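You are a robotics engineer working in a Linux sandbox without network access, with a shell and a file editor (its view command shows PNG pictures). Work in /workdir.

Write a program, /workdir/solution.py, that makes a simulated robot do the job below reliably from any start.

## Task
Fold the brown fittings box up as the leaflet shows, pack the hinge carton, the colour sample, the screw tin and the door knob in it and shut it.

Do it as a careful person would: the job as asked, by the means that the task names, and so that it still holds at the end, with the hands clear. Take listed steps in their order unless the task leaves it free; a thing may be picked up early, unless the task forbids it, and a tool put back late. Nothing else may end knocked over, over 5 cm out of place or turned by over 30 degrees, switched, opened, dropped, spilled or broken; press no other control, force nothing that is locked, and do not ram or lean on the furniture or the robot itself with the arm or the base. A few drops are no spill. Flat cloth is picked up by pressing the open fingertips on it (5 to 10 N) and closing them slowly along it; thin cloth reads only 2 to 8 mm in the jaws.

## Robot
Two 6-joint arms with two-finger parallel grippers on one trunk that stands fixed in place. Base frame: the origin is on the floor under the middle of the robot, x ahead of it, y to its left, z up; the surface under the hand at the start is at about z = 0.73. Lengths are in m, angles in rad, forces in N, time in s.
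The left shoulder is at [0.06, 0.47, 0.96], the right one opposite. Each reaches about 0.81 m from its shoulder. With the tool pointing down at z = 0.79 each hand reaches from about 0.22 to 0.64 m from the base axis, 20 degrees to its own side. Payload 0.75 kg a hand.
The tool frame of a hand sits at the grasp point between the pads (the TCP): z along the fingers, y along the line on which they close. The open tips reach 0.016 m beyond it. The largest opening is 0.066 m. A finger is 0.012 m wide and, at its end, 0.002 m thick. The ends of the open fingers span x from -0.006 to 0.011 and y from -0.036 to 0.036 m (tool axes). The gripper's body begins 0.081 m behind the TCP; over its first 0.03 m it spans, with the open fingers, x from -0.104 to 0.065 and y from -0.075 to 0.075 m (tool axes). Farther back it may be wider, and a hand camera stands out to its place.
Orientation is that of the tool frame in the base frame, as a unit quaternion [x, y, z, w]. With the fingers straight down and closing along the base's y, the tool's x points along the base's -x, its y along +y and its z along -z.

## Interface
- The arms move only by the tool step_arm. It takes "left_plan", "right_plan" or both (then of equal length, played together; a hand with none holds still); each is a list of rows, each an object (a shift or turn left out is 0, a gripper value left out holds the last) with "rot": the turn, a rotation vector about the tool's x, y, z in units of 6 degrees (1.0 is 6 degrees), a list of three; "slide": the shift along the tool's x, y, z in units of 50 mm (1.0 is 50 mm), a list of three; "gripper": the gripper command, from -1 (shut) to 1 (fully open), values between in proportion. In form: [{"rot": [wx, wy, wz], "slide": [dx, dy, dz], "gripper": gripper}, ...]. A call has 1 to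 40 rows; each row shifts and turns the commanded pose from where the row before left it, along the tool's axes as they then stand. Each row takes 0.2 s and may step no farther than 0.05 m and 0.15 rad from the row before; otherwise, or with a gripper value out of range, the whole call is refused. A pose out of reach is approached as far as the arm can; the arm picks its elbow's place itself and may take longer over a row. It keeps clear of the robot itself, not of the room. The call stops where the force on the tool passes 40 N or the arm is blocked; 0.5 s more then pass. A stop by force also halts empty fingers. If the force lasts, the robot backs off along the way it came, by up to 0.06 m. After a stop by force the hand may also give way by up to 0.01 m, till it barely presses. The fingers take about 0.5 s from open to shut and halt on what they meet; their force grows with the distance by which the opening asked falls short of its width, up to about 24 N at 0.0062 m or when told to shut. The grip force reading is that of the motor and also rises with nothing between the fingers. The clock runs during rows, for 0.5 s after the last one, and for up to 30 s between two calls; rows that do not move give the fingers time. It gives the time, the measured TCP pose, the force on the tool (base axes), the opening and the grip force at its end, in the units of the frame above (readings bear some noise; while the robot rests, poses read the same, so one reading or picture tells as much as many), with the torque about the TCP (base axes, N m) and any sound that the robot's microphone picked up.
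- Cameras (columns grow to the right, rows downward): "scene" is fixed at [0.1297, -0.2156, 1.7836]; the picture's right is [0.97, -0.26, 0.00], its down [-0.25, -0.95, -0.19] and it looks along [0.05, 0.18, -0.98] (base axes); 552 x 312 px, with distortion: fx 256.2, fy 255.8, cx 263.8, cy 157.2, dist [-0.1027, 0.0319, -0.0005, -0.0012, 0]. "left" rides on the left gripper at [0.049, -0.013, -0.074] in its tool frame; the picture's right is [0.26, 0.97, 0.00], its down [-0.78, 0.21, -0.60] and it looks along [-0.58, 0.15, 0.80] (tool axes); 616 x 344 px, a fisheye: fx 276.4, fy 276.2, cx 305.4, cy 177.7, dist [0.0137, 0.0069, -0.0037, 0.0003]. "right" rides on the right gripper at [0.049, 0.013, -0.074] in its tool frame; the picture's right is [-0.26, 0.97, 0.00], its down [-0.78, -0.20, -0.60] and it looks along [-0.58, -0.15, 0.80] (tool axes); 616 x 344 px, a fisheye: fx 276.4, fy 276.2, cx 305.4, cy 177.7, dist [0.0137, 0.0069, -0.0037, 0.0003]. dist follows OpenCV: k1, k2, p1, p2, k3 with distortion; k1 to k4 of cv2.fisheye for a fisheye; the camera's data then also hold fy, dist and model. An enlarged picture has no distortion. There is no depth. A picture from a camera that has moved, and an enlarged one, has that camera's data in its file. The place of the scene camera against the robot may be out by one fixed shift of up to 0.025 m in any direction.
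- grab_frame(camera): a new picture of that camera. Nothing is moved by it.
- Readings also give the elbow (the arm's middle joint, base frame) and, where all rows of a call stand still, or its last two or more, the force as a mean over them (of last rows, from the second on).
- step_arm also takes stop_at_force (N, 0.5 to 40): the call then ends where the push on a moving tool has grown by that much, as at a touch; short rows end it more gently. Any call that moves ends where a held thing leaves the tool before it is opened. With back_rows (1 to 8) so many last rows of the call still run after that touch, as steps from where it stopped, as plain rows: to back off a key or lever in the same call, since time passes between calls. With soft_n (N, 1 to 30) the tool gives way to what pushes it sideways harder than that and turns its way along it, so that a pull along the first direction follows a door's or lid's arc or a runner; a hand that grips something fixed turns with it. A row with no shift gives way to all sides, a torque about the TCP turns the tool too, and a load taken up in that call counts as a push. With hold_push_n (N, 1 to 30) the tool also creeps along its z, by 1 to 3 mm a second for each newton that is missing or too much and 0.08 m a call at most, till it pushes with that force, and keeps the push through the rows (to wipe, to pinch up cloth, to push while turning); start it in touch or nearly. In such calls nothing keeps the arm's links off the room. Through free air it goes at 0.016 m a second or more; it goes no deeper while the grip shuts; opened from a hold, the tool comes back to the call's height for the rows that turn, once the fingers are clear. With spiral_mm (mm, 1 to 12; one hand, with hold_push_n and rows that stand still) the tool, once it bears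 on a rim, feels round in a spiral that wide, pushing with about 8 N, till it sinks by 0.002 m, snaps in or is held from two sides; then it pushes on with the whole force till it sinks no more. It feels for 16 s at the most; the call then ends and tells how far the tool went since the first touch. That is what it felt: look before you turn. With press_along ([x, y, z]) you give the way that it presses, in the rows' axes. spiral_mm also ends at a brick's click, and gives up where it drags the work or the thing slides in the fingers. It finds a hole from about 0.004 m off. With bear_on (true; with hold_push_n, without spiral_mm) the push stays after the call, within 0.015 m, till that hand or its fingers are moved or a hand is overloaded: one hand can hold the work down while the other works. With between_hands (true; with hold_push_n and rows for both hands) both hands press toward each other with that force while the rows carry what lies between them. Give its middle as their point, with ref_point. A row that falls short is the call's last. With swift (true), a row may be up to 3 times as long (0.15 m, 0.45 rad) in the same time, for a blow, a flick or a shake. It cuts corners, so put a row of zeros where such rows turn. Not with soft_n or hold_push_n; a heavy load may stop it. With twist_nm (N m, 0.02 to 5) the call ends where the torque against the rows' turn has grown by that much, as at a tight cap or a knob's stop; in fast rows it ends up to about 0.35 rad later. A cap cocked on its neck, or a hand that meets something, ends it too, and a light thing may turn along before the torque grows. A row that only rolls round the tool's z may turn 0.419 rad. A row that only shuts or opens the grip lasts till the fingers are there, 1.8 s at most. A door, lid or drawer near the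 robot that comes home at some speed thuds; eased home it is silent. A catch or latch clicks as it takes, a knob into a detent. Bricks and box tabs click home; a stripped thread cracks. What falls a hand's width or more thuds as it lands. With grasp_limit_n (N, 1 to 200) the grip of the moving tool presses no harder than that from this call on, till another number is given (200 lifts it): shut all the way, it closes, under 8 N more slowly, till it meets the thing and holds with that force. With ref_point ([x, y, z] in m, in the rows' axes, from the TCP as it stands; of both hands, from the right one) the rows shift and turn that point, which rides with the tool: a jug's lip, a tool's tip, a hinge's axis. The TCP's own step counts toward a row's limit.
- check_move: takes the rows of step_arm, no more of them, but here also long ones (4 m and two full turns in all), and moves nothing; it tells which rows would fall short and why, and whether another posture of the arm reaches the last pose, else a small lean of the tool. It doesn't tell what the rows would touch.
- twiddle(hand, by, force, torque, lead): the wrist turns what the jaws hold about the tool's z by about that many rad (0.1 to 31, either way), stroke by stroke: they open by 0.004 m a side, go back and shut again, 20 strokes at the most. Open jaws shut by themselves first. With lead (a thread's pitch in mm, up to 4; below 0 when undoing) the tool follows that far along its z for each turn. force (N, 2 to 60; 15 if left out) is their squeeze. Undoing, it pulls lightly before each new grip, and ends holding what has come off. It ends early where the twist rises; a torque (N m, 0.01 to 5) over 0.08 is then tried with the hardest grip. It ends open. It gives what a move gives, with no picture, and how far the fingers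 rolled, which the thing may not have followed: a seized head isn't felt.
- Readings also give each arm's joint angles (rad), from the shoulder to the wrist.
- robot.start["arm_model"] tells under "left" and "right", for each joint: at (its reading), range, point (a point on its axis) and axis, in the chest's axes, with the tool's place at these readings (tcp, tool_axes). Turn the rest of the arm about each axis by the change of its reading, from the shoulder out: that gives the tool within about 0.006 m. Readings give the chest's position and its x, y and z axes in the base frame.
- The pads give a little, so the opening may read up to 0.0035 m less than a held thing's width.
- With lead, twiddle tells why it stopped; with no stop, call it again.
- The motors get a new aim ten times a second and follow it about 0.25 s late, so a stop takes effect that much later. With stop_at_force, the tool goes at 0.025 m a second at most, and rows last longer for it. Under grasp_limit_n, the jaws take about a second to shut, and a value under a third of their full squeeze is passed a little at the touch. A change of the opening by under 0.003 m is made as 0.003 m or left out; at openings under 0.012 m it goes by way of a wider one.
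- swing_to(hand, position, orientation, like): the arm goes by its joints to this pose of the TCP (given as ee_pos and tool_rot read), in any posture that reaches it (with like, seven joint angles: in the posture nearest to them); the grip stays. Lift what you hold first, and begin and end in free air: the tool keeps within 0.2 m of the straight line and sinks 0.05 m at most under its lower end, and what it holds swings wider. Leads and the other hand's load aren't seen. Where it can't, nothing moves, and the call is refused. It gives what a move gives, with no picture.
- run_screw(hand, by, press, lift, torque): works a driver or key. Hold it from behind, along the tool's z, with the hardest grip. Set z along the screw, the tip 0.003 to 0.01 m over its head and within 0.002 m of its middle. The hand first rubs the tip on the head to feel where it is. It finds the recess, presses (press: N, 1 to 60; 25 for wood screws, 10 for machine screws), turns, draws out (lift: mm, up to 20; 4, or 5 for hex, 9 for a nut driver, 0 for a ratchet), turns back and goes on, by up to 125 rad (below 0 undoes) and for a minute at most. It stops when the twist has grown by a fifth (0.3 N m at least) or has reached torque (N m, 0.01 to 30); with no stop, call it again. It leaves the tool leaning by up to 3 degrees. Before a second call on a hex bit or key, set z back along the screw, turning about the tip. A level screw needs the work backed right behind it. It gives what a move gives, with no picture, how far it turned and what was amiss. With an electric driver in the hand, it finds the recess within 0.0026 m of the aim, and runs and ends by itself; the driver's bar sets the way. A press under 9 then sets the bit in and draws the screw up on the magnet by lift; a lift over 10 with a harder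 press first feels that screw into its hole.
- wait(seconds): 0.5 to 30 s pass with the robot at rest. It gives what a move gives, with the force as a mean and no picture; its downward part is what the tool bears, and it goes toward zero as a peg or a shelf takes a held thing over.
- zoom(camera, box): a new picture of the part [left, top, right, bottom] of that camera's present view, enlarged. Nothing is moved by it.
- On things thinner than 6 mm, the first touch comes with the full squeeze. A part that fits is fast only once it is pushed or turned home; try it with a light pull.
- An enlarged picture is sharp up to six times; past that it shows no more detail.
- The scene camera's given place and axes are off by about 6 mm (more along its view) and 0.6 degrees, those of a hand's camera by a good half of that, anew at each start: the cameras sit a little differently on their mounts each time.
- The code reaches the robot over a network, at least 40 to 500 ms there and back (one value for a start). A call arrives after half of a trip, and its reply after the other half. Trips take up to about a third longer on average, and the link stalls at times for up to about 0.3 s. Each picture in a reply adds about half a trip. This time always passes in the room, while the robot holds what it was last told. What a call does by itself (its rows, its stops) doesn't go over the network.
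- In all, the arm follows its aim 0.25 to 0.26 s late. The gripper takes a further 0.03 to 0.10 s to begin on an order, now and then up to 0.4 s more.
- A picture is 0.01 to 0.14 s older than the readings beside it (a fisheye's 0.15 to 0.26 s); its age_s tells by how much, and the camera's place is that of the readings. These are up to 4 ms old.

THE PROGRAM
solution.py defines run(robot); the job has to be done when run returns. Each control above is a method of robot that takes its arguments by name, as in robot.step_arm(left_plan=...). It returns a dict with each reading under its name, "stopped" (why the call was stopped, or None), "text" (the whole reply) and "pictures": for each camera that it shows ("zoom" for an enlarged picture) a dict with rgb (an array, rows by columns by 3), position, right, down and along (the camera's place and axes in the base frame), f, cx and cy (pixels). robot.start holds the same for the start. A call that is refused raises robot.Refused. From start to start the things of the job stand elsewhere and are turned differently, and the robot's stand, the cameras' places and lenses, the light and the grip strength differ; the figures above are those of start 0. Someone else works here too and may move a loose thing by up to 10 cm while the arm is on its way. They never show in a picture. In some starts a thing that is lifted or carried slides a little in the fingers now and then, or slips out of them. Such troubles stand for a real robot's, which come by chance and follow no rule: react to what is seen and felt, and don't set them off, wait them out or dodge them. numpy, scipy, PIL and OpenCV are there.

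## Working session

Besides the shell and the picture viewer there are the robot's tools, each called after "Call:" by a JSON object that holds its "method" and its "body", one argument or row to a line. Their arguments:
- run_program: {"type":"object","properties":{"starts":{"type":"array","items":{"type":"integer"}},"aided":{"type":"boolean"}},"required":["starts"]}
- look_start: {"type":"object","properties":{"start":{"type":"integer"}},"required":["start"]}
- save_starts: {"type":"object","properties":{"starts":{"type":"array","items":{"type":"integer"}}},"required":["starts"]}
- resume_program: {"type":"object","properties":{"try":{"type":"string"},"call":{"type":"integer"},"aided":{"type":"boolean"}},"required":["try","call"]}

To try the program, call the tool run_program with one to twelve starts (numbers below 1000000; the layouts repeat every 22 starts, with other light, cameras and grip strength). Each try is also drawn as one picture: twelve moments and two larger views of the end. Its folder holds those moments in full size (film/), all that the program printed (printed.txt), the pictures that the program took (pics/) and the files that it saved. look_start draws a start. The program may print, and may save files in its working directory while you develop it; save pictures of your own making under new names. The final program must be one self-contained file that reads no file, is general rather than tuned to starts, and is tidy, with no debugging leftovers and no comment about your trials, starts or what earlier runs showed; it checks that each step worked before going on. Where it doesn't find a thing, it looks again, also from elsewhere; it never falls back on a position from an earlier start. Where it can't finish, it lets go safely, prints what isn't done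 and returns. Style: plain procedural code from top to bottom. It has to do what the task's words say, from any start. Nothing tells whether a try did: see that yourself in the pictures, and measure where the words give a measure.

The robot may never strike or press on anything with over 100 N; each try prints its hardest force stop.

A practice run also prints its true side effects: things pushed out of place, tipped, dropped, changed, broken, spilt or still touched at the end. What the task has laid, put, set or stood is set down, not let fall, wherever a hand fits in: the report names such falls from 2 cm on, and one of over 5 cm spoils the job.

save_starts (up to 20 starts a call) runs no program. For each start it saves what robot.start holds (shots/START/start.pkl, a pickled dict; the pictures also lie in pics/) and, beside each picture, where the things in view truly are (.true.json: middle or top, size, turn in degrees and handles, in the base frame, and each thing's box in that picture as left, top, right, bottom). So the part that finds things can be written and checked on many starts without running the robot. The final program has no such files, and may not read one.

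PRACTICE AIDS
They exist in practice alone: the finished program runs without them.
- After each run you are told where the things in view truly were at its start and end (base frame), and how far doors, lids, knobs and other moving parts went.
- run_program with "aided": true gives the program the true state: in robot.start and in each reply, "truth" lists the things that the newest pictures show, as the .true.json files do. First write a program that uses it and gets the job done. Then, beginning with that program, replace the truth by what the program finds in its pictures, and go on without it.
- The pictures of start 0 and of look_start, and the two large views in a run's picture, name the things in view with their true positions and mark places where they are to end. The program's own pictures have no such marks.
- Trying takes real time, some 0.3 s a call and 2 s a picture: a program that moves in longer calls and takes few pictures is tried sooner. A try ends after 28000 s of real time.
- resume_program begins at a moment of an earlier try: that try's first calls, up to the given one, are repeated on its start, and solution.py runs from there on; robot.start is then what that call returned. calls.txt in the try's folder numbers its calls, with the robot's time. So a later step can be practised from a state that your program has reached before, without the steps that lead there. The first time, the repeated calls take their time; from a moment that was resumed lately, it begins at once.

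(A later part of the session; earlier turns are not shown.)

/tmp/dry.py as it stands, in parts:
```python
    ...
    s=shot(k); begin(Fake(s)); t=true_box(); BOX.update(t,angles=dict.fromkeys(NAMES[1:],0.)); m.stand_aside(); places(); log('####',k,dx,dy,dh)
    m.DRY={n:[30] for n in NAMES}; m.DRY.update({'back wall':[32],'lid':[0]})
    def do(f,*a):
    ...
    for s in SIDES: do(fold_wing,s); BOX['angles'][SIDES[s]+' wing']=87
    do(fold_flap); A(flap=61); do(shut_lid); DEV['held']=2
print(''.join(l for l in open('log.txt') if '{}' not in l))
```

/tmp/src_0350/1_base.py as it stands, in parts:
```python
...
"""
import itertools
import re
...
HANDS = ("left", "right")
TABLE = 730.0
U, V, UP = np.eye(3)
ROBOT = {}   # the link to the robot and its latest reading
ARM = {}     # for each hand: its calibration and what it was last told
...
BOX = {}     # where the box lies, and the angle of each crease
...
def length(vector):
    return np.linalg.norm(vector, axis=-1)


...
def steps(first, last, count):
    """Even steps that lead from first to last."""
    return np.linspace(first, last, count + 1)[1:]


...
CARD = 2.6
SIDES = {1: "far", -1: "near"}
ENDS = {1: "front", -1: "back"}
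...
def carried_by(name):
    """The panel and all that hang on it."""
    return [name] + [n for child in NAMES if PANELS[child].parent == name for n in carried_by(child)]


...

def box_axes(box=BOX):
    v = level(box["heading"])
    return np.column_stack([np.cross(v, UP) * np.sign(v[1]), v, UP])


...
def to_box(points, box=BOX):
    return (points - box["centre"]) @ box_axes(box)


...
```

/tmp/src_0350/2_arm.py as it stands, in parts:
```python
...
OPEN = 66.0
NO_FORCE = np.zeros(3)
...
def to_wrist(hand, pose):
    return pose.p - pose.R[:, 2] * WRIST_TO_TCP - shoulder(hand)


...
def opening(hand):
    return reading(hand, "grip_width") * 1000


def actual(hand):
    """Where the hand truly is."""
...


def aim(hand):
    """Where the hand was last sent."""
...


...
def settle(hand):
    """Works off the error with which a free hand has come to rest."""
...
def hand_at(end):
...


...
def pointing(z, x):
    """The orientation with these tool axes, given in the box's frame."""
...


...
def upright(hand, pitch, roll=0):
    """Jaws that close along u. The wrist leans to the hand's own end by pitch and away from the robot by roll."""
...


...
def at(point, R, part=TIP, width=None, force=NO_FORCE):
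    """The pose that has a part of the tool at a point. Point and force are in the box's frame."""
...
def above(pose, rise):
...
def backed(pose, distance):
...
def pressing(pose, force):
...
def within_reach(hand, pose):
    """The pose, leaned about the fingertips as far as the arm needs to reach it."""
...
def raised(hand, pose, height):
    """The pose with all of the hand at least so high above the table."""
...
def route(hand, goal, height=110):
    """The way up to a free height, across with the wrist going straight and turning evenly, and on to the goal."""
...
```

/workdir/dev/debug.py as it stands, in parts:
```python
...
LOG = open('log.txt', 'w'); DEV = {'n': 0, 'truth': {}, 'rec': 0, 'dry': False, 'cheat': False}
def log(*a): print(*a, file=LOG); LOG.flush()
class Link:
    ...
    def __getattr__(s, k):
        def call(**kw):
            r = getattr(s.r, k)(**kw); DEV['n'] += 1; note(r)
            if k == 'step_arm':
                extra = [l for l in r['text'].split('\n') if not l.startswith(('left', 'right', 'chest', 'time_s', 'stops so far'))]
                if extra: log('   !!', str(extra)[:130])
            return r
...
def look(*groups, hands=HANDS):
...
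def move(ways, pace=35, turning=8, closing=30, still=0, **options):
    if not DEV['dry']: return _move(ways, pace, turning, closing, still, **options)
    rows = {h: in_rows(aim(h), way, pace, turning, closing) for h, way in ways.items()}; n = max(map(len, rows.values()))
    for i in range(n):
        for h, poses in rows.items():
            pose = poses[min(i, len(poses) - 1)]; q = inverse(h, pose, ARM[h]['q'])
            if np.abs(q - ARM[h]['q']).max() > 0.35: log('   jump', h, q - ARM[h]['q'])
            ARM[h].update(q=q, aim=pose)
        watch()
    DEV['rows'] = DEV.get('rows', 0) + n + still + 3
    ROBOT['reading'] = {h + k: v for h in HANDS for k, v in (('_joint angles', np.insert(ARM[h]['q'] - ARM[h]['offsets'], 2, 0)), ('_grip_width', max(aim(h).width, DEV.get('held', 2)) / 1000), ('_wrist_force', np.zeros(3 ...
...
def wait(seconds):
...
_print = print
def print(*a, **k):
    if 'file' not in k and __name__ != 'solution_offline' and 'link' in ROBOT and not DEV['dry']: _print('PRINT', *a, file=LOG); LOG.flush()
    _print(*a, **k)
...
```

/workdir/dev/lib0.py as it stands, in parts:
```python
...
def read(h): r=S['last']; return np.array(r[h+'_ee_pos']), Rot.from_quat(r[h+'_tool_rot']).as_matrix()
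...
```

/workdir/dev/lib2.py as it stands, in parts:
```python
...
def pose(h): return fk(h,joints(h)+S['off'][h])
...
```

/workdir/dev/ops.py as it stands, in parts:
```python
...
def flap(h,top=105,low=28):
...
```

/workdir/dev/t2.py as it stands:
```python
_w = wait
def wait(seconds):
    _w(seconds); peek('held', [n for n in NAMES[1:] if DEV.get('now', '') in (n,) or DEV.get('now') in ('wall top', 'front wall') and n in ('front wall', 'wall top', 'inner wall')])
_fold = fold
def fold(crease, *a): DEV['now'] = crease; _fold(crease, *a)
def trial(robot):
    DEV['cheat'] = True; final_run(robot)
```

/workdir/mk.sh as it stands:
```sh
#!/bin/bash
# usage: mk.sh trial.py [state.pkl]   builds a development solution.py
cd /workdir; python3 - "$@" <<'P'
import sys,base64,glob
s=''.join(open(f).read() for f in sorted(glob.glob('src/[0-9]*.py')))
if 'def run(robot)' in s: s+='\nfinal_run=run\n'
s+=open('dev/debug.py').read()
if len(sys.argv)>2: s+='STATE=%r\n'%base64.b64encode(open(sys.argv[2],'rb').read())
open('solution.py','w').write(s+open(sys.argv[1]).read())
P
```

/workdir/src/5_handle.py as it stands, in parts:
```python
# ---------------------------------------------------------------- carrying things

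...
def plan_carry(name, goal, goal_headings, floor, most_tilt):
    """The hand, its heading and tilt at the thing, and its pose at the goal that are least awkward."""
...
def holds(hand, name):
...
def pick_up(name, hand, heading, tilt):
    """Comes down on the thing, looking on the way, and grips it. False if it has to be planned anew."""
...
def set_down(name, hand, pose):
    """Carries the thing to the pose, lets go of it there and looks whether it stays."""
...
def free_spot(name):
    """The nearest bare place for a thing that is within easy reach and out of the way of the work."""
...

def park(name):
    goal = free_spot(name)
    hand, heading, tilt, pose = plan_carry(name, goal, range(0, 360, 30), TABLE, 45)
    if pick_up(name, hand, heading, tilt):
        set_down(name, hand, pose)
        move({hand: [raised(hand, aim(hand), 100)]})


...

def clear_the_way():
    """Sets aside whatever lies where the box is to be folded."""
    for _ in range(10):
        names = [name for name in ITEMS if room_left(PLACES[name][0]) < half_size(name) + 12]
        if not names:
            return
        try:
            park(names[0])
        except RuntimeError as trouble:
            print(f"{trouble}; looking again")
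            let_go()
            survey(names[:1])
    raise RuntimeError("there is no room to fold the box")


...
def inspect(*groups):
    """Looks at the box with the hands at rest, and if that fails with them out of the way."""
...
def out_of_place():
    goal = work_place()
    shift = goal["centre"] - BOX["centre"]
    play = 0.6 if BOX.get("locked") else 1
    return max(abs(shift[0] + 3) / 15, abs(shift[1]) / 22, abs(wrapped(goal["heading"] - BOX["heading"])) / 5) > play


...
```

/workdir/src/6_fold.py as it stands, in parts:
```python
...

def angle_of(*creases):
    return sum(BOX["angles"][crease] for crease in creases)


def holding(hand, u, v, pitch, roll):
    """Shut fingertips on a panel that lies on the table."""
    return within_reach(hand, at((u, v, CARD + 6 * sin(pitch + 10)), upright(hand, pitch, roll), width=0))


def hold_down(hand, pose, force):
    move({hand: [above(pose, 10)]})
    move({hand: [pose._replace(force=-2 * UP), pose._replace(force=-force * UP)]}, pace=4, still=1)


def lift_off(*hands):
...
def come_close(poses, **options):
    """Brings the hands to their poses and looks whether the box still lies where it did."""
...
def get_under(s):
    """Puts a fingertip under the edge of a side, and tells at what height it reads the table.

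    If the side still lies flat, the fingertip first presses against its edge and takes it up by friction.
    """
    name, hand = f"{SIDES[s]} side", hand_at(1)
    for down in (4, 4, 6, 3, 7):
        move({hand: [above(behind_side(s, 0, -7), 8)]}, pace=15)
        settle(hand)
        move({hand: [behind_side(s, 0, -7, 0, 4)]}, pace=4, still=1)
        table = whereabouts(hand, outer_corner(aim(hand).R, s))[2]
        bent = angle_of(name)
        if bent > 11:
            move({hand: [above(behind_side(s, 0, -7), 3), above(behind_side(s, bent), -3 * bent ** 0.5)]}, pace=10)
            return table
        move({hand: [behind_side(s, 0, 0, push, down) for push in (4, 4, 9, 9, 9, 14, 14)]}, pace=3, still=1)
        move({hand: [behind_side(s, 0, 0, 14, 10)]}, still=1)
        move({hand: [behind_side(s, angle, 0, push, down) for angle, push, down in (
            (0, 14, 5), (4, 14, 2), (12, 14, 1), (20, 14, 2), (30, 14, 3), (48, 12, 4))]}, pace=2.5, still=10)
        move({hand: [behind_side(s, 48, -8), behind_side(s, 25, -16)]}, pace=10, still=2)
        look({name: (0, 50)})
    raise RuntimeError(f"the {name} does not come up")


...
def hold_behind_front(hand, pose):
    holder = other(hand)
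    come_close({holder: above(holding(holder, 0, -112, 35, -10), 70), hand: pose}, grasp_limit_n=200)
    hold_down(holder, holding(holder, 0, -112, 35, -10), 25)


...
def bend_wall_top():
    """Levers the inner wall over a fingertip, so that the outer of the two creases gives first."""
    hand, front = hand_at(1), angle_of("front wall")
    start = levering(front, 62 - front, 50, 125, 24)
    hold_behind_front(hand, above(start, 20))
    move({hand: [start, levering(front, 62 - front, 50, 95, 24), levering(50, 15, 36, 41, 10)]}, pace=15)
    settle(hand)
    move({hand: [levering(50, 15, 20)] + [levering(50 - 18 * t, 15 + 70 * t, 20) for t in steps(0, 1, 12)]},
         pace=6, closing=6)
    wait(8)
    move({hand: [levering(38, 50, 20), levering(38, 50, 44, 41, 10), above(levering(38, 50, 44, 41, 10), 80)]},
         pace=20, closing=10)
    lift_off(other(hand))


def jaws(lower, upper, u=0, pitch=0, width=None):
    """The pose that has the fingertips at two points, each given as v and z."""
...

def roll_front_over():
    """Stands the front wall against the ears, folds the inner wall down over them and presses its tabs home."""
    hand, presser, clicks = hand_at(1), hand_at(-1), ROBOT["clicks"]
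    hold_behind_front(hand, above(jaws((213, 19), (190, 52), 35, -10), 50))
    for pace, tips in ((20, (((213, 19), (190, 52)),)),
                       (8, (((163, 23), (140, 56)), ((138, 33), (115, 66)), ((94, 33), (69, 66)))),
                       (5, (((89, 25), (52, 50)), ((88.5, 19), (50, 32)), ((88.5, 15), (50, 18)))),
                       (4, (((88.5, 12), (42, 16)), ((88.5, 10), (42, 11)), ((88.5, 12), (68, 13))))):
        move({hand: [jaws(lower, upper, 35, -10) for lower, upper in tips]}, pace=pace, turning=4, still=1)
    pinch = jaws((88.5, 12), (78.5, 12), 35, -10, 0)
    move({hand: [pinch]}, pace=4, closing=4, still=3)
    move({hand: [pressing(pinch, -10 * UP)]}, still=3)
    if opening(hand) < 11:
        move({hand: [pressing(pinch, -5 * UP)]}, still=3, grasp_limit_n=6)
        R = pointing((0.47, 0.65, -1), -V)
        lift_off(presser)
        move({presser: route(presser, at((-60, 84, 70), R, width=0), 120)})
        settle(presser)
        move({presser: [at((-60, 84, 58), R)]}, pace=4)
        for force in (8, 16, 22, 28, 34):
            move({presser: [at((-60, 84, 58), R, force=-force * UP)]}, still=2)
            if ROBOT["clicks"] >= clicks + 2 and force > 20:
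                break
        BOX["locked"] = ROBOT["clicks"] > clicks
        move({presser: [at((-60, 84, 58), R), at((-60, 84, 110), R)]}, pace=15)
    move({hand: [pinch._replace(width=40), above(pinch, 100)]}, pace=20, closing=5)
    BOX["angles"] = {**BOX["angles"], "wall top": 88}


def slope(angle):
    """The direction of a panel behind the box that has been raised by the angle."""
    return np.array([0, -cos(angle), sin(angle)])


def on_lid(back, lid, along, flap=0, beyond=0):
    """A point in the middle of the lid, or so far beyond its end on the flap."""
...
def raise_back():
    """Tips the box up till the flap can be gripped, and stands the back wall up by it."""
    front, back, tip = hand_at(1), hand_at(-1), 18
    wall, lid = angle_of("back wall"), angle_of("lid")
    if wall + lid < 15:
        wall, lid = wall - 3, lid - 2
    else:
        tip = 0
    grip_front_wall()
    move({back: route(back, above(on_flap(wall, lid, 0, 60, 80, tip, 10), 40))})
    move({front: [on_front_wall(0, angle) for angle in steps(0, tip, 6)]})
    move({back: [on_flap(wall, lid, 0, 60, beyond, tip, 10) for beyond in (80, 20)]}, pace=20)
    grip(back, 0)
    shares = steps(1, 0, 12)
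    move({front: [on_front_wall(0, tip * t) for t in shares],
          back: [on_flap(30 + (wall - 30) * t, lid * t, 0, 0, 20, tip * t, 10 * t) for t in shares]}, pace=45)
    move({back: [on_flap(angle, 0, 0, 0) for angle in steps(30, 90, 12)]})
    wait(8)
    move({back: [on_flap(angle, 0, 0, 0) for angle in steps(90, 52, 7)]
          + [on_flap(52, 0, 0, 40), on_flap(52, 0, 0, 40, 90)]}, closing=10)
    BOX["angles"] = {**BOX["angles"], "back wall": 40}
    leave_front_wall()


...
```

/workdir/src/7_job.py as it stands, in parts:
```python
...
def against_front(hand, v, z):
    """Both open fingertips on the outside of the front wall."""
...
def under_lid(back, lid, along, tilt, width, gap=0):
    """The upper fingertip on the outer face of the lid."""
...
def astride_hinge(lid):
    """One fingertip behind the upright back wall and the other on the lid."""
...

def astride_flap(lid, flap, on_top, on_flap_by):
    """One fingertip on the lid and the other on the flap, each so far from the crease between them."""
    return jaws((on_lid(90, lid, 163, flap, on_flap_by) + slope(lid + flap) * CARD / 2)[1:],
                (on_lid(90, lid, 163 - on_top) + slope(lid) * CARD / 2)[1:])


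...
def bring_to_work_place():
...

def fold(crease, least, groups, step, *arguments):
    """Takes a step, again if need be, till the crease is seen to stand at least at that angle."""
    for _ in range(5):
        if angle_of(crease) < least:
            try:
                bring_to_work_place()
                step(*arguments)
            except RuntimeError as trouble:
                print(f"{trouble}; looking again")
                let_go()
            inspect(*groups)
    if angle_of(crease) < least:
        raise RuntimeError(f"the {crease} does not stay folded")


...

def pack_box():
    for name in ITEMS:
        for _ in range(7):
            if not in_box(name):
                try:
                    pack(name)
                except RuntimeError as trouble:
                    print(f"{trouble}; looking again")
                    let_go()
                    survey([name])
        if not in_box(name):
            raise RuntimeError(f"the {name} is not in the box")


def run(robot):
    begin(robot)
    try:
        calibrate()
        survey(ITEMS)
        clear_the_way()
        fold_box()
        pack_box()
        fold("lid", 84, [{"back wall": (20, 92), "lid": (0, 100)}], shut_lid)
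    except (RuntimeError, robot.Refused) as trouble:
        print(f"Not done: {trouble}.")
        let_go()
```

```bash
cd /workdir; ./lg.sh 1; ls runs/066*/pics | tail -30 | tr '\n' ' '; cat m.py
```

```text
04:29
## runs/066_start5
>> roll_front_over 256 t477
>> 260 box [2 -2] fw=36 wt=28 iw=1 r[ -2 -113 76] e[-2 -1 -0] w0/0 F[1 -1 2] l[35 200 85] e[-0 -2 -0] w40/40 F[-4 1 2]
>> 267 box [2 -2] fw=36 wt=28 iw=1 r[ -3 -113 18] e[-3 -1 1] w0/0 F[-4 -2 3]
>> 271 box [2 -2] fw=36 wt=28 iw=1 r[ -2 -112 6] e[-2 -0 -1] w0/0 F[-3 -1 3]
>> 275 box [2 -3] fw=36 wt=28 iw=1 r[ -3 -113 6] e[-3 -1 -1] w0/0 F[4 3 22]
>> 279 box [2 -3] fw=36 wt=28 iw=1 l[33 200 38] e[-2 -2 2] w40/40 F[-3 1 3]
>> 283 box [1 -3] fw=39 wt=28 iw=1 l[33 151 40] e[-2 -1 0] w40/40 F[-3 2 2]
>> 287 box [1 -3] fw=60 wt=28 iw=1 l[34 126 50] e[-1 -0 0] w40/40 F[1 1 -4]
>> 291 box [2 -3] fw=90 wt=43 iw=3 l[36 87 49] e[1 6 -1] w40/41 F[-5 8 4]
>> 295 box [2 -3] fw=90 wt=80 iw=10 l[41 74 42] e[6 3 4] w44/45 F[-3 4 6]
>> 299 box [2 -3] fw=90 wt=98 iw=16 l[39 69 31] e[4 -1 6] w41/41 F[-4 4 7]
>> 303 box [2 -3] fw=90 wt=98 iw=36 l[39 69 22] e[4 -1 6] w37/39 F[-4 5 6]
>> 307 box [3 -4] fw=90 wt=98 iw=36 l[36 64 16] e[1 -1 2] w45/47 F[0 2 5]
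>> 311 box [3 -4] fw=90 wt=97 iw=37 l[33 63 12] e[-2 -3 2] w46/47 F[1 -2 3] !! ['stopped in row 5 (left hand): the held thing left the tool; the commanded pose is now the measured one']
>> 316 box [3 -4] fw=89 wt=84 iw=81 l[35 75 16] e[-0 -3 4] w20/21 F[-5 3 2]
>> 320 box [4 -4] fw=90 wt=71 iw=109 l[35 80 14] e[0 -3 2] w8/0 F[2 -2 2]
>> 324 box [4 -4] fw=90 wt=73 iw=108 l[36 81 12] e[1 -2 -0] w8/0 F[-1 0 10]
>> 328 box [4 -4] fw=90 wt=73 iw=107 l[36 81 11] e[1 -2 -1] w8/0 F[2 -3 7]
>> 332 box [4 -4] fw=90 wt=73 iw=107 r[ -2 -114 6] e[-2 -2 -1] w0/0 F[-0 -0 -0]
>> 336 box [4 -4] fw=90 wt=73 iw=107 r[ 0 -113 18] e[0 -1 -1] w0/0 F[4 3 -6]
>> 340 box [4 -4] fw=90 wt=74 iw=107 r[-61 81 68] e[-1 -3 -2] w0/0 F[0 1 2]
>> 344 box [4 -4] fw=90 wt=74 iw=107 r[-61 81 64] e[-1 -3 -6] w0/0 F[-4 -6 2]
>> 348 box [4 -4] fw=90 wt=74 iw=107 r[-61 84 68] e[-1 -0 -2] w0/0 F[0 -1 -4]
>> 352 box [4 -4] fw=90 wt=74 iw=106 r[-57 87 64] e[3 3 6] w0/0 F[0 1 3]
>> 356 box [4 -4] fw=90 wt=74 iw=106 r[-60 85 54] e[0 1 -4] w0/0 F[-1 -2 9]
>> 360 box [4 -4] fw=90 wt=76 iw=104 r[-60 83 53] e[-0 -1 -5] w0/0 F[2 5 12] !! ['heard: click, click']
>> 364 box [4 -4] fw=90 wt=81 iw=100 r[-60 82 53] e[0 -2 -5] w0/0 F[1 2 23]
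>> 368 box [4 -4] fw=90 wt=81 iw=99 r[-60 82 53] e[0 -2 -5] w0/0 F[1 1 -2]
>> 372 box [4 -4] fw=90 wt=81 iw=99 r[-59 83 110] e[1 -1 -0] w0/0 F[-0 -1 -4]
>> 376 box [4 -3] fw=90 wt=81 iw=98 l[33 84 9] e[-2 1 -3] w40/40 F[-3 4 0]
>> 380 box [4 -3] fw=90 wt=81 iw=98 l[34 83 114] e[-1 -0 2] w0/0 F[1 -1 -3]
END t542 calls 380 cpu 2
403_scene.json 403_scene.png 404_left.json 404_left.png 405_right.json 405_right.png 407_scene.json 407_scene.png 408_left.json 408_left.png 409_right.json 409_right.png 411_scene.json 411_scene.png 412_left.json 412_left.png 413_right.json 413_right.png 415_scene.json 415_scene.png 416_left.json 416_left.png 417_right.json 417_right.png 419_scene.json 419_scene.png 420_left.json 420_left.png 421_right.json 421_right.png import sys,glob,os
from tools import *
run=sorted(glob.glob('runs/*'))[-1] if not os.path.isdir('runs/'+sys.argv[1]) else 'runs/'+sys.argv[1]
a=[x for x in sys.argv[1:] if not os.path.isdir('runs/'+x)]
f=sorted(glob.glob(run+'/pics/*.png'),key=lambda s:int(os.path.basename(s).split('_')[0])); f=[x for x in f if not os.path.basename(x).startswith('000')]
f=eval('f['+a[0]+']'); cols=int(a[1]) if len(a)>1 else 3; fx=float(a[2]) if len(a)>2 else 0.9
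mont(f,'view/a.png',cols,fx); print(run,len(f))
```

```bash
cd /workdir; grep -n -A14 "fold_flap call 507" runs/065_start1/log.txt | cut -c1-200; sed -n '500,526p' runs/065_start1/calls.txt | tr '\n' ';'; ls runs/065_start1/pics | grep -E "^5(0[5-9]|1[0-9]|2[0-4]).*png" | tr '\n' ' '; ls runs/065_start1/film | head -20
```

```text
98:>> fold_flap call 507 t1117
99-#511 t1124 look box 390 -39 -94.2 err 0.2 -3.1 -0.2 
100-   !! ['stopped in row 6 (right hand): the force on the tool passed its limit at 40 N (the readings are from after the stop); the comman
101-PRINT a move was stopped: stopped in row 6 (right hand): the force on the tool passed its limit at 40 N (the readings are from after the stop); the commanded pose is now the measured one; looking 
102-#525 t1160 look box 388 -41 -94.3 err 0.1 -2.2 -0.3 bw=36(34.0) flap=0(0.4)
103->> fold_flap call 525 t1160
104-#529 t1168 look box 388 -42 -94.3 err -0.0 -3.2 -0.3 
105-   peek held flap=104
106-#544 t1212 look box 389 -40 -94.6 err -0.4 -3.6 -0.6 bw=33(32.9) flap=64(61.2)
107->> pack_hingecarton call 544 t1212
108-   spot hinge carton right [ 341. -584.] err [-4. -3.] -1
109-   spot hinge carton right [ 341. -584.] err [-4. -3.] -1
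110-   spot hinge carton right [423.5 -65.4] err [-0.5 -3.4] 1
111-#567 t1260 look box 388 -40 -94.6 err -0.6 -4.4 -0.6 
112->> pack_coloursample call 567 t1260
500 1099.3 s grab_frame;501 1103.8 s step_arm;502 1106.8 s step_arm;503 1115.8 s step_arm;504 1117.0 s step_arm;505 1117.3 s zoom;506 1117.8 s grab_frame;507 1118.3 s grab_frame;508 1124.3 s step_arm;509 1124.6 s zoom;510 1125.1 s grab_frame;511 1125.6 s grab_frame;512 1127.8 s step_arm;513 1135.2 s step_arm;514 1137.0 s step_arm;515 1142.0 s step_arm;516 1143.9 s step_arm;517 1146.5 s step_arm;518 1148.4 s step_arm;519 1149.8 s step_arm;520 1152.6 s step_arm;521 1155.2 s step_arm;522 1160.4 s step_arm;523 1160.7 s zoom;524 1161.2 s grab_frame;525 1161.7 s grab_frame;526 1167.6 s step_arm;506_scene.png 510_zoom.png 511_left.png 512_right.png 514_zoom.png 515_left.png 516_right.png 522_zoom.png 523_left.png 00_0s.png
01_47s.png
02_99s.png
03_191s.png
04_311s.png
05_466s.png
06_627s.png
07_744s.png
08_919s.png
09_1099s.png
10_1267s.png
11_1458s.png
```

```bash
cd /workdir; python3 - <<'E'
def between(a,b,new):
    global s
    i=s.index(a); j=s.index(b,i); s=s[:i]+new+s[j:]
def sub(a,b):
    global s
    assert a in s, a
    s=s.replace(a,b)
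p='src/6_fold.py'; s=open(p).read()
sub('''def angle_of(*creases):
    return sum(BOX["angles"][crease] for crease in creases)


''','')
sub("if bent > 11:","if bent > 9:")
sub("hold_down(holder, holding(holder, 0, -112, 35, -10), 25)","hold_down(holder, holding(holder, 0, -112, 35, -10), 20)")
sub("15 + 70 * t, 20) for t in steps(0, 1, 12)","15 + 78 * t, 20) for t in steps(0, 1, 13)")
between('def roll_front_over','def slope','''def roll_front_over():
    """Stands the front wall against the ears, folds the inner wall down over them and presses its tabs home."""
    hand, presser, clicks = hand_at(1), hand_at(-1), ROBOT["clicks"]
    hold_behind_front(hand, above(jaws((213, 19), (190, 52), 35, -10), 50))
    for pace, tips in ((20, (((213, 19), (190, 52)),)),
                       (8, (((163, 23), (140, 56)), ((138, 33), (115, 66)), ((94, 33), (69, 66)))),
                       (5, (((89, 25), (52, 50)), ((88.5, 19), (48, 32)), ((88.5, 14), (53, 18)))),
                       (4, (((88.5, 11), (61, 12)), ((88.5, 10), (69, 10))))):
        move({hand: [jaws(lower, upper, 35, -10) for lower, upper in tips]}, pace=pace, turning=4, still=1)
    pinch = jaws((88.5, 11), (78.5, 11), 35, -10, 0)
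    move({hand: [pinch]}, pace=4, closing=4, still=3)
    move({hand: [pressing(pinch, -8 * UP)]}, still=3)
    lift_off(presser)
    if opening(hand) < 11:
        move({hand: [pressing(pinch, -5 * UP)]}, still=3, grasp_limit_n=6)
        R = pointing((0.47, 0.65, -1), -V)
        move({presser: route(presser, at((-60, 84, 70), R, width=0), 120)})
        settle(presser)
        move({presser: [at((-60, 84, 58), R)]}, pace=4)
        for force in (8, 16, 22, 27, 32):
            move({presser: [at((-60, 84, 58), R, force=-force * UP)]}, still=2)
            if ROBOT["clicks"] > clicks and force > 25:
                break
        move({presser: [at((-60, 84, 58), R), at((-60, 84, 110), R)]}, pace=15)
    assume({"front wall": 90, "wall top": 86, "inner wall": 93} if ROBOT["clicks"] > clicks else
           {"wall top": 55, "inner wall": 45})
    move({hand: [pinch._replace(width=40), above(pinch, 100)._replace(width=40)]}, pace=20, closing=5)


''')
sub('''BOX["angles"] = {**BOX["angles"], "back wall": 40}''','''assume({"back wall": 34})''')
open(p,'w').write(s)

p='src/1_base.py'; s=open(p).read()
sub('''def box_axes''','''def angle_of(*creases):
    return sum(BOX["angles"][crease] for crease in creases)


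def assume(angles):
    BOX["angles"] = {**BOX["angles"], **angles}


def locked():
    """Whether the front wall has been rolled over and stands."""
    return angle_of("front wall") > 84 and angle_of("inner wall") > 80


def box_axes''')
open(p,'w').write(s)

p='src/5_handle.py'; s=open(p).read()
sub('BOX.get("locked")','locked()')
between('def park(','def clear_the_way','''def carry(name, hand, heading, tilt, pose):
    """Takes a thing to the pose. If something is in the way there, it is put back."""
    if pick_up(name, hand, heading, tilt):
        origin = aim(hand)
        try:
            set_down(name, hand, pose)
        except RuntimeError:
            if aim(hand).width == 0 and holds(hand, name):
                set_down(name, hand, origin)
            raise
        move({hand: [raised(hand, aim(hand), 100)]})


def park(name):
    carry(name, *plan_carry(name, free_spot(name), range(0, 360, 30), TABLE, 45))


def let_go():
    """Eases off, opens both hands a little where they are and lifts them clear."""
    for distance in (50, 20, 0):
        with contextlib.suppress(RuntimeError):
            move({hand: [aim(hand)._replace(force=NO_FORCE), above(actual(hand), 2)] for hand in HANDS}, pace=6)
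            move({hand: [aim(hand)._replace(width=min(OPEN, opening(hand) + 12))] for hand in HANDS}, closing=6, still=2)
            clear = {hand: within_reach(hand, backed(aim(hand), distance)) for hand in HANDS}
            return move({hand: [pose, raised(hand, pose, 120)] for hand, pose in clear.items()}, pace=15)


''')
open(p,'w').write(s)
p='src/1_base.py'; s=open(p).read(); sub("import itertools","import contextlib\nimport itertools"); open(p,'w').write(s)

p='src/7_job.py'; s=open(p).read()
sub('BOX.get("locked")','locked()')
sub('''    if pick_up(name, hand, heading, tilt):
        set_down(name, hand, pose)
''','''    carry(name, hand, heading, tilt, pose)
''')
between('def astride_flap','# ------','''def lid_face(lid, short_by, flap=0, beyond=0):
    """A point, as v and z, on the outside of the lid or its flap, with the back wall upright."""
    return (on_lid(90, lid, 163 - short_by, flap, beyond) + slope(lid + flap) * CARD / 2)[1:]


def astride_flap(lid, flap, beyond):
    """One fingertip on the lid and the other on the flap."""
    return jaws(lid_face(lid, 0, flap, beyond), lid_face(lid, 23))


def bring_lid_over():
    """One hand pushes the back wall upright and the lid most of the way over, the other keeps the box from sliding."""
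    front, back = hand_at(1), hand_at(-1)
    wall, lid = angle_of("back wall"), angle_of("lid")

    def lifting(share, gap=0):
        low = np.clip((90 - wall - lid) / 57, 0, 1) * (1 - share)
        return under_lid(wall + (90 - wall) * share, lid, 40 + 100 * low, 60 + 18 * low, 54 - 34 * low, gap)

    come_close({front: against_front(front, 110, 80), back: above(backed(lifting(0, 25), 100), 40)}, grasp_limit_n=200)
    move({front: [against_front(front, 110, 30), against_front(front, 88, 30)],
          back: [backed(lifting(0, 25), 90), lifting(0, 15)]}, pace=20)
    move({back: [lifting(share) for share in steps(0, 1, 11)]})
    move({back: [under_lid(90, angle, 40 + angle / 13, 60 - angle / 3.7, 54) for angle in steps(min(lid, 60), 66, 11)]
          + [astride_hinge(66)]})
    move({front: [against_front(front, 150, 40), against_front(front, 160, 130)]})
    assume({"back wall": 88, "lid": 58})


def shut_lid():
    """Tucks the flap in behind the front wall and presses the lid down."""
    front, back = hand_at(1), hand_at(-1)
    bring_lid_over()
    move({front: route(front, above(astride_flap(56, 45, 39), 70), 190)}, still=2)
    look({"back wall": (78, 94), "lid": (30, 80)})
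    lid = angle_of("back wall", "lid") - 88
    move({front: [above(astride_flap(lid, 45, 39), 35)]}, pace=15)
    settle(front)
    move({front: [astride_flap(lid, *grasp) for grasp in (
        (45, 39), (60, 35), (70, 31), (80, 28), (90, 25), (100, 23), (108, 22), (116, 22))]}, pace=8, closing=4, still=2)
    angles = steps(lid, 81, 12)
    move({front: [astride_flap(angle, 114, 22) for angle in angles],
          back: [astride_hinge(max(66, angle - 6)) for angle in angles]}, still=1)
    move({front: [jaws((82, 66), lid_face(82, 23)), jaws((98, 68), lid_face(83, 23))]}, pace=5, turning=5, closing=5)
    move({front: [jaws((100, 66 - 14 * t), lid_face(83 + 8 * t, 23)) for t in steps(0, 1, 6)],
          back: [astride_hinge(75 + 13 * t) for t in steps(0, 1, 6)]})
    move({hand: [pressing(aim(hand), -3 * UP)] for hand in HANDS})
    wait(12)
    move({front: [above(aim(front), 60)]}, pace=10)
    move({back: [above(aim(back), 60)]}, pace=10)
    assume({"back wall": 88, "lid": 92})


''')
between('def fold(','def pack_box','''def fold(least, groups, step, *arguments):
    """Takes a step, again if need be, till the creases are seen to stand at least at their angles."""
    for attempt in range(7):
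        short = [crease for crease, angle in least.items() if angle_of(crease) < angle]
        if not short:
            return
        if attempt == 6:
            raise RuntimeError(f"the {short[0]} does not stay folded")
        try:
            bring_to_work_place()
            step(*arguments)
        except RuntimeError as trouble:
            print(f"{trouble}; looking again")
            let_go()
        inspect(*groups)


def fold_box():
    for s in (-1, 1):
        side, *ears = carried_by(f"{SIDES[s]} side")
        fold({side: 82}, [{side: (0, 110)}] + [{ear: (-46, 4)} for ear in ears], fold_side, s)
    for e, s in itertools.product(ENDS, SIDES):
        ear = f"{SIDES[s]} {ENDS[e]} ear"
        fold({ear: 78}, [{ear: (-46, 120)}], fold_ear, s, e)
    fold({"front wall": 22}, [{"front wall": (0, 92)}], raise_front)
    fold({"wall top": 20}, [{"front wall": (8, 72), "wall top": (0, 80)}], bend_wall_top)
    fold({"front wall": 84, "inner wall": 80}, [{"front wall": (22, 92)}], roll_front_over)
    fold({"back wall": 22}, [{"back wall": (0, 70), "lid": (-8, 12)}], raise_back)
    for s in SIDES:
        wing = f"{SIDES[s]} wing"
        fold({wing: 80}, [{"back wall": (15, 60)}, {wing: (0, 120)}], fold_wing, s)
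    fold({"flap": 45}, [{"back wall": (15, 60)}, {"flap": (0, 100)}], fold_flap)


''')
sub('''fold("lid", 84, [''','''fold({"back wall": 80, "lid": 82}, [''')
open(p,'w').write(s)

p='dev/debug.py'; s=open(p).read()
sub("if extra: log('   !!', str(extra)[:130])","""if extra and 'left the tool' not in str(extra): log('   !!', DEV['n'], re.sub(r'\\(the readings.*|; the commanded.*|the force on the tool passed its limit', '', str(extra))[:90], *([[f.name + ':%d' % f.lineno for f in traceback.extract_stack()[:-1] if f.name not in ('move', 'g')][-2:], *[(box_axes().T @ r[h + '_wrist_force']).round() for h in HANDS]] if r['stopped'] else []))""")
sub("def fold(crease, *a): DEV['now'] = crease; _fold(crease, *a)","def fold(crease, *a): DEV['now'] = list(crease)[-1]; _fold(crease, *a)")
sub("log('PRINT', *a, file=LOG)","log('PRINT', *a, file=LOG)") if False else None
sub("_print('PRINT', *a, file=LOG)","_print('PRINT', str(a[0])[:60], file=LOG)")
open(p,'w').write(s)
E
sed -i "s/m.DRY.update({'back wall':\[32\],'lid':\[0\]})/m.DRY.update({'back wall':[90],'lid':[52]})/; s/do(shut_lid); /do(shut_lid); A(back_wall=52,lid=54); m.DRY['lid']=[64]; do(shut_lid); /" /tmp/dry.py
./mk.sh dev/t2.py; python3 /tmp/dry.py '[(0,0,0,0),(1,12,-13,3),(0,-6,13,-3)]' | grep -E "####|roll|bend|shut|ERR|jump" | cut -c1-120
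```

```text
#### 0 0 0 0
== roll_front_over() {'hands': 10, 'rq4': 18} rows 239
   jump right [ 0.   0.2 -0.4 -0.   0.2  0.1]
   jump right [-0.  -0.3  0.5 -0.  -0.4  0.1]
#### 1 12 -13 3
== roll_front_over() {'hands': 10, 'lq4': 15} rows 238
   jump left [-0.  -0.3  0.5 -0.  -0.4  0.1]
   jump left [ 0.   0.1 -0.4 -0.   0.2 -0. ]
   jump left [-0.  -0.2  0.4  0.  -0.3  0. ]
#### 0 -6 13 -3
== bend_wall_top() {'rq4': 16} rows 121
== roll_front_over() {'hands': 10, 'rq4': 16} rows 240
   jump right [-0.  -0.3  0.6 -0.  -0.4  0.1]
   jump right [ 0.   0.2 -0.4 -0.   0.3 -0. ]Traceback (most recent call last):
  File "<stdin>", line 200, in <module>
  File "<stdin>", line 6, in sub
AssertionError: def fold(crease, *a): DEV['now'] = crease; _fold(crease, *a)
```

```bash
cd /workdir; python3 - <<'E'
def sub(a,b):
    global s
    assert a in s, a
    s=s.replace(a,b)
p='dev/debug.py'; s=open(p).read()
sub("if extra: log('   !!', str(extra)[:130])","""if extra and 'left the tool' not in str(extra): log('   !!', DEV['n'], re.sub(r'\\(the readings.*|; the commanded.*|the force on the tool passed its limit', '', str(extra))[:90], *([[f.name + ':%d' % f.lineno for f in traceback.extract_stack()[:-1] if f.name not in ('move', 'g')][-2:], *[(box_axes().T @ r[h + '_wrist_force']).round() for h in HANDS]] if r['stopped'] else []))""")
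sub("_print('PRINT', *a, file=LOG)","_print('PRINT', str(a[0])[:60], file=LOG)")
sub("log('   jump', h, q - ARM[h]['q'])","log('   jump', h, q - ARM[h]['q'], [f.name + ':%d' % f.lineno for f in traceback.extract_stack()[-3:-1]], i, n, to_box(pose.p).round(), round(length(to_wrist(h, pose))))")
open(p,'w').write(s)
p='dev/t2.py'; s=open(p).read()
sub("DEV['now'] = crease;","DEV['now'] = list(crease)[-1];")
open(p,'w').write(s)
E
./mk.sh dev/t2.py; python3 /tmp/dry.py '[(0,0,0,0)]' | grep -E "####|roll|bend|shut|ERR|jump" | cut -c1-160
```

```text
#### 0 0 0 0
== roll_front_over() {'hands': 10, 'rq4': 18} rows 239
   jump right [ 0.   0.2 -0.4 -0.   0.2  0.1] ['g:1928', 'fold_wing:1596'] 1 15 [ 58. -65. 192.] 607
   jump right [-0.  -0.3  0.5 -0.  -0.4  0.1] ['do:12', 'rest:1246'] 5 36 [ 82. -34. 315.] 580
```

```bash
cd /workdir && ls && wc -l src/*.py && cat mk.sh lg.sh && cat src/1_base.py
```

```text
dev
lg.sh
m.py
mk.sh
pics
runs
shots
solution.py
src
start0
tools.py
view
  180 src/1_base.py
  318 src/2_arm.py
  343 src/3_sight.py
  214 src/4_survey.py
  236 src/5_handle.py
  326 src/6_fold.py
  163 src/7_job.py
 1780 total
#!/bin/bash
# usage: mk.sh trial.py [state.pkl]   builds a development solution.py
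cd /workdir; python3 - "$@" <<'P'
import sys,base64,glob
s=''.join(open(f).read() for f in sorted(glob.glob('src/[0-9]*.py')))
if 'def run(robot)' in s: s+='\nfinal_run=run\n'
s+=open('dev/debug.py').read()
if len(sys.argv)>2: s+='STATE=%r\n'%base64.b64encode(open(sys.argv[2],'rb').read())
open('solution.py','w').write(s+open(sys.argv[1]).read())
P
#!/bin/bash
# usage: lg.sh [number of runs] [grep -v pattern]   one line per step
cd /workdir; date +%H:%M; for d in $(ls -d runs/*|tail -${1:-1}); do echo "## $d"; grep -v -E "${2:-zzzz}" $d/log.txt | python3 -c "
import sys,re
out=[];box=''
for l in sys.stdin:
    l=l.strip()
    m=re.match(r'#(\d+) t\d+ \w+ box (\S+ \S+ \S+) (err (\S+) (\S+) (\S+))? ?(.*)',l)
    if m:
        e=[float(x) for x in m.groups()[3:6]] if m[3] else [0,0,0]
        if 'ref' not in globals(): ref=e
        bad=' BOXERR%s'%e if max(abs(e[0]-ref[0]),abs(e[1]-ref[1]))>3.5 or abs(e[2]-ref[2])>1.5 else ''
        l=('| '+m[7] if m[7] else '')+bad
        if out and re.match('>> (drag|carry)',out[-1]): l+=' @'+m[2]
    l=re.sub(r'spot (\w+ \w+) (\w)\w+ \[.*?\] err \[ *(\S+) +(\S+)\] (\S+)',r'(\2 \3 \4 \5)',l).replace('.)',')').replace('. ',' ').replace('peek held','held').replace(' call ',' ')
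    if l.startswith(('>>','END','Trace','File')) or not out: out.append(l)
    elif l: out[-1]+=' '+l
print('\n'.join(x[:${3:-330}] for x in out))"; done
"""Folds the fittings box, packs the four things into it and shuts it.

Lengths are in millimetres, angles in degrees and forces in newtons; joint angles alone are in radians.
The box's own frame has its origin under the middle of the base panel, u pointing away from the robot,
v toward the front wall and z up. A step that cannot be finished raises RuntimeError.
"""
import contextlib
import itertools
import re
from collections import namedtuple

import cv2
import numpy as np
from scipy.optimize import least_squares
from scipy.spatial.transform import Rotation

HANDS = ("left", "right")
TABLE = 730.0
U, V, UP = np.eye(3)

ROBOT = {}   # the link to the robot and its latest reading
ARM = {}     # for each hand: its calibration and what it was last told
CAMERA = {}  # for each camera: its calibration and how card and table look to it
BOX = {}     # where the box lies, and the angle of each crease
PLACES = {}  # where each of the things to pack was last seen


# ---------------------------------------------------------------- geometry

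def sin(angle):
    return np.sin(np.radians(angle))


def cos(angle):
    return np.cos(np.radians(angle))


def length(vector):
    return np.linalg.norm(vector, axis=-1)


def unit(vector):
    vector = np.asarray(vector, float)
    return vector / (length(vector)[..., None] + 1e-12)


def dot(a, b):
    return (a * b).sum(-1)


def wrapped(angle, period=360):
    return (angle + period / 2) % period - period / 2


def steps(first, last, count):
    """Even steps that lead from first to last."""
    return np.linspace(first, last, count + 1)[1:]


def rotation(vector):
    return cv2.Rodrigues(np.radians(np.asarray(vector, float)))[0]


def rotation_vector(matrix):
    return np.degrees(Rotation.from_matrix(matrix).as_rotvec())


def turn(axis, angle):
    return rotation(unit(axis) * angle)


def frame(z, x):
    """Axes with the given z, and with x as near to the given one as that allows."""
    z = unit(z)
    x = unit(x - dot(x, z) * z)
    return np.column_stack([x, np.cross(z, x), z])


def level(heading):
    return np.array([cos(heading), sin(heading), 0.0])


def heading_of(vector):
    return np.degrees(np.arctan2(vector[1], vector[0]))


# ---------------------------------------------------------------- the box

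CARD = 2.6
SIDES = {1: "far", -1: "near"}
ENDS = {1: "front", -1: "back"}
Panel = namedtuple("Panel", "parent crease outward outline")


def blank_panels():
    """The panels of the flat blank, each after the one that it hangs on."""
    def mirrored(half):
        return np.array(half + [(-u, v) for u, v in half[::-1]])

    panels = {
        "base": Panel(None, None, None, mirrored([(91.5, -86.6), (91.5, 86.6)])),
        "front wall": Panel("base", 86.6 * V, V, mirrored([(92.7, 86.6), (92.7, 137.6)])),
        "wall top": Panel("front wall", 137.6 * V, V, mirrored([(89, 137.6), (89, 144.4)])),
        "inner wall": Panel("wall top", 144.4 * V, V, mirrored(
            [(89, 144.4), (86, 193.5), (66, 193.5), (65, 196.5), (35, 196.5), (34, 193.5)])),
        "back wall": Panel("base", -86.6 * V, -V, mirrored([(91.5, -137.6), (91.5, -86.6)])),
        "lid": Panel("back wall", -137.6 * V, -V, mirrored([(87, -300.6), (87, -137.6)])),
        "flap": Panel("lid", -300.6 * V, -V, mirrored([(70.5, -342), (82, -300.6)])),
    }
    side = np.array([(91.5, -83.3), (142.5, -83.3), (142.5, 83.3), (91.5, 83.3)])
    ears = {1: np.array([(94.5, 83.3), (140.5, 83.3), (140.5, 125), (130.5, 143.5), (94.5, 143.5)]),
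            -1: np.array([(94.5, 83.3), (140.5, 83.3), (140.5, 122), (130.5, 140.5), (94.5, 140.5)])}
    wing = np.array([(87, -143.5), (100, -148), (112, -161), (122, -176), (129.5, -190), (129.5, -276), (87, -293)])
    for s, where in SIDES.items():
        panels[f"{where} side"] = Panel("base", 91.5 * s * U, s * U, side * (s, 1))
        panels[f"{where} wing"] = Panel("lid", 87 * s * U, s * U, wing * (s, 1))
        for e, end in ENDS.items():
            panels[f"{where} {end} ear"] = Panel(f"{where} side", 83.3 * e * V, e * V, ears[e] * (s, e))
    return panels


PANELS = blank_panels()
NAMES = list(PANELS)


def carried_by(name):
    """The panel and all that hang on it."""
    return [name] + [n for child in NAMES if PANELS[child].parent == name for n in carried_by(child)]


def panel_frames(angles):
    """For each panel, the rotation and shift that take it from the flat blank to its folded place."""
    frames = {"base": (np.eye(3), np.zeros(3))}
    for name in NAMES[1:]:
        panel = PANELS[name]
        R, shift = frames[panel.parent]
        fold, pivot = turn(np.cross(panel.outward, UP), angles[name]), panel.crease + UP * CARD / 2
        frames[name] = R @ fold, shift + R @ (pivot - fold @ pivot)
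    return frames


def spot(name, u, v, angles=None, depth=CARD / 2):
    """Where a point of the flat blank has got to, in the box's frame. Depth 0 is the card's outer face."""
    R, shift = panel_frames({**BOX["angles"], **(angles or {})})[name]
    return R @ (u, v, depth) + shift


def angle_of(*creases):
    return sum(BOX["angles"][crease] for crease in creases)


def assume(angles):
    BOX["angles"] = {**BOX["angles"], **angles}


def locked():
    """Whether the front wall has been rolled over and stands."""
    return angle_of("front wall") > 84 and angle_of("inner wall") > 80


def box_axes(box=BOX):
    v = level(box["heading"])
    return np.column_stack([np.cross(v, UP) * np.sign(v[1]), v, UP])


def from_box(points, box=BOX):
    return box["centre"] + np.asarray(points, float) @ box_axes(box).T


def to_box(points, box=BOX):
    return (points - box["centre"]) @ box_axes(box)


def outlines(box):
    """The outline of each panel in the base frame."""
    frames = panel_frames(box["angles"])
    return [from_box(np.insert(PANELS[name].outline, 2, CARD / 2, axis=1) @ R.T + shift, box)
            for name, (R, shift) in frames.items()]
```

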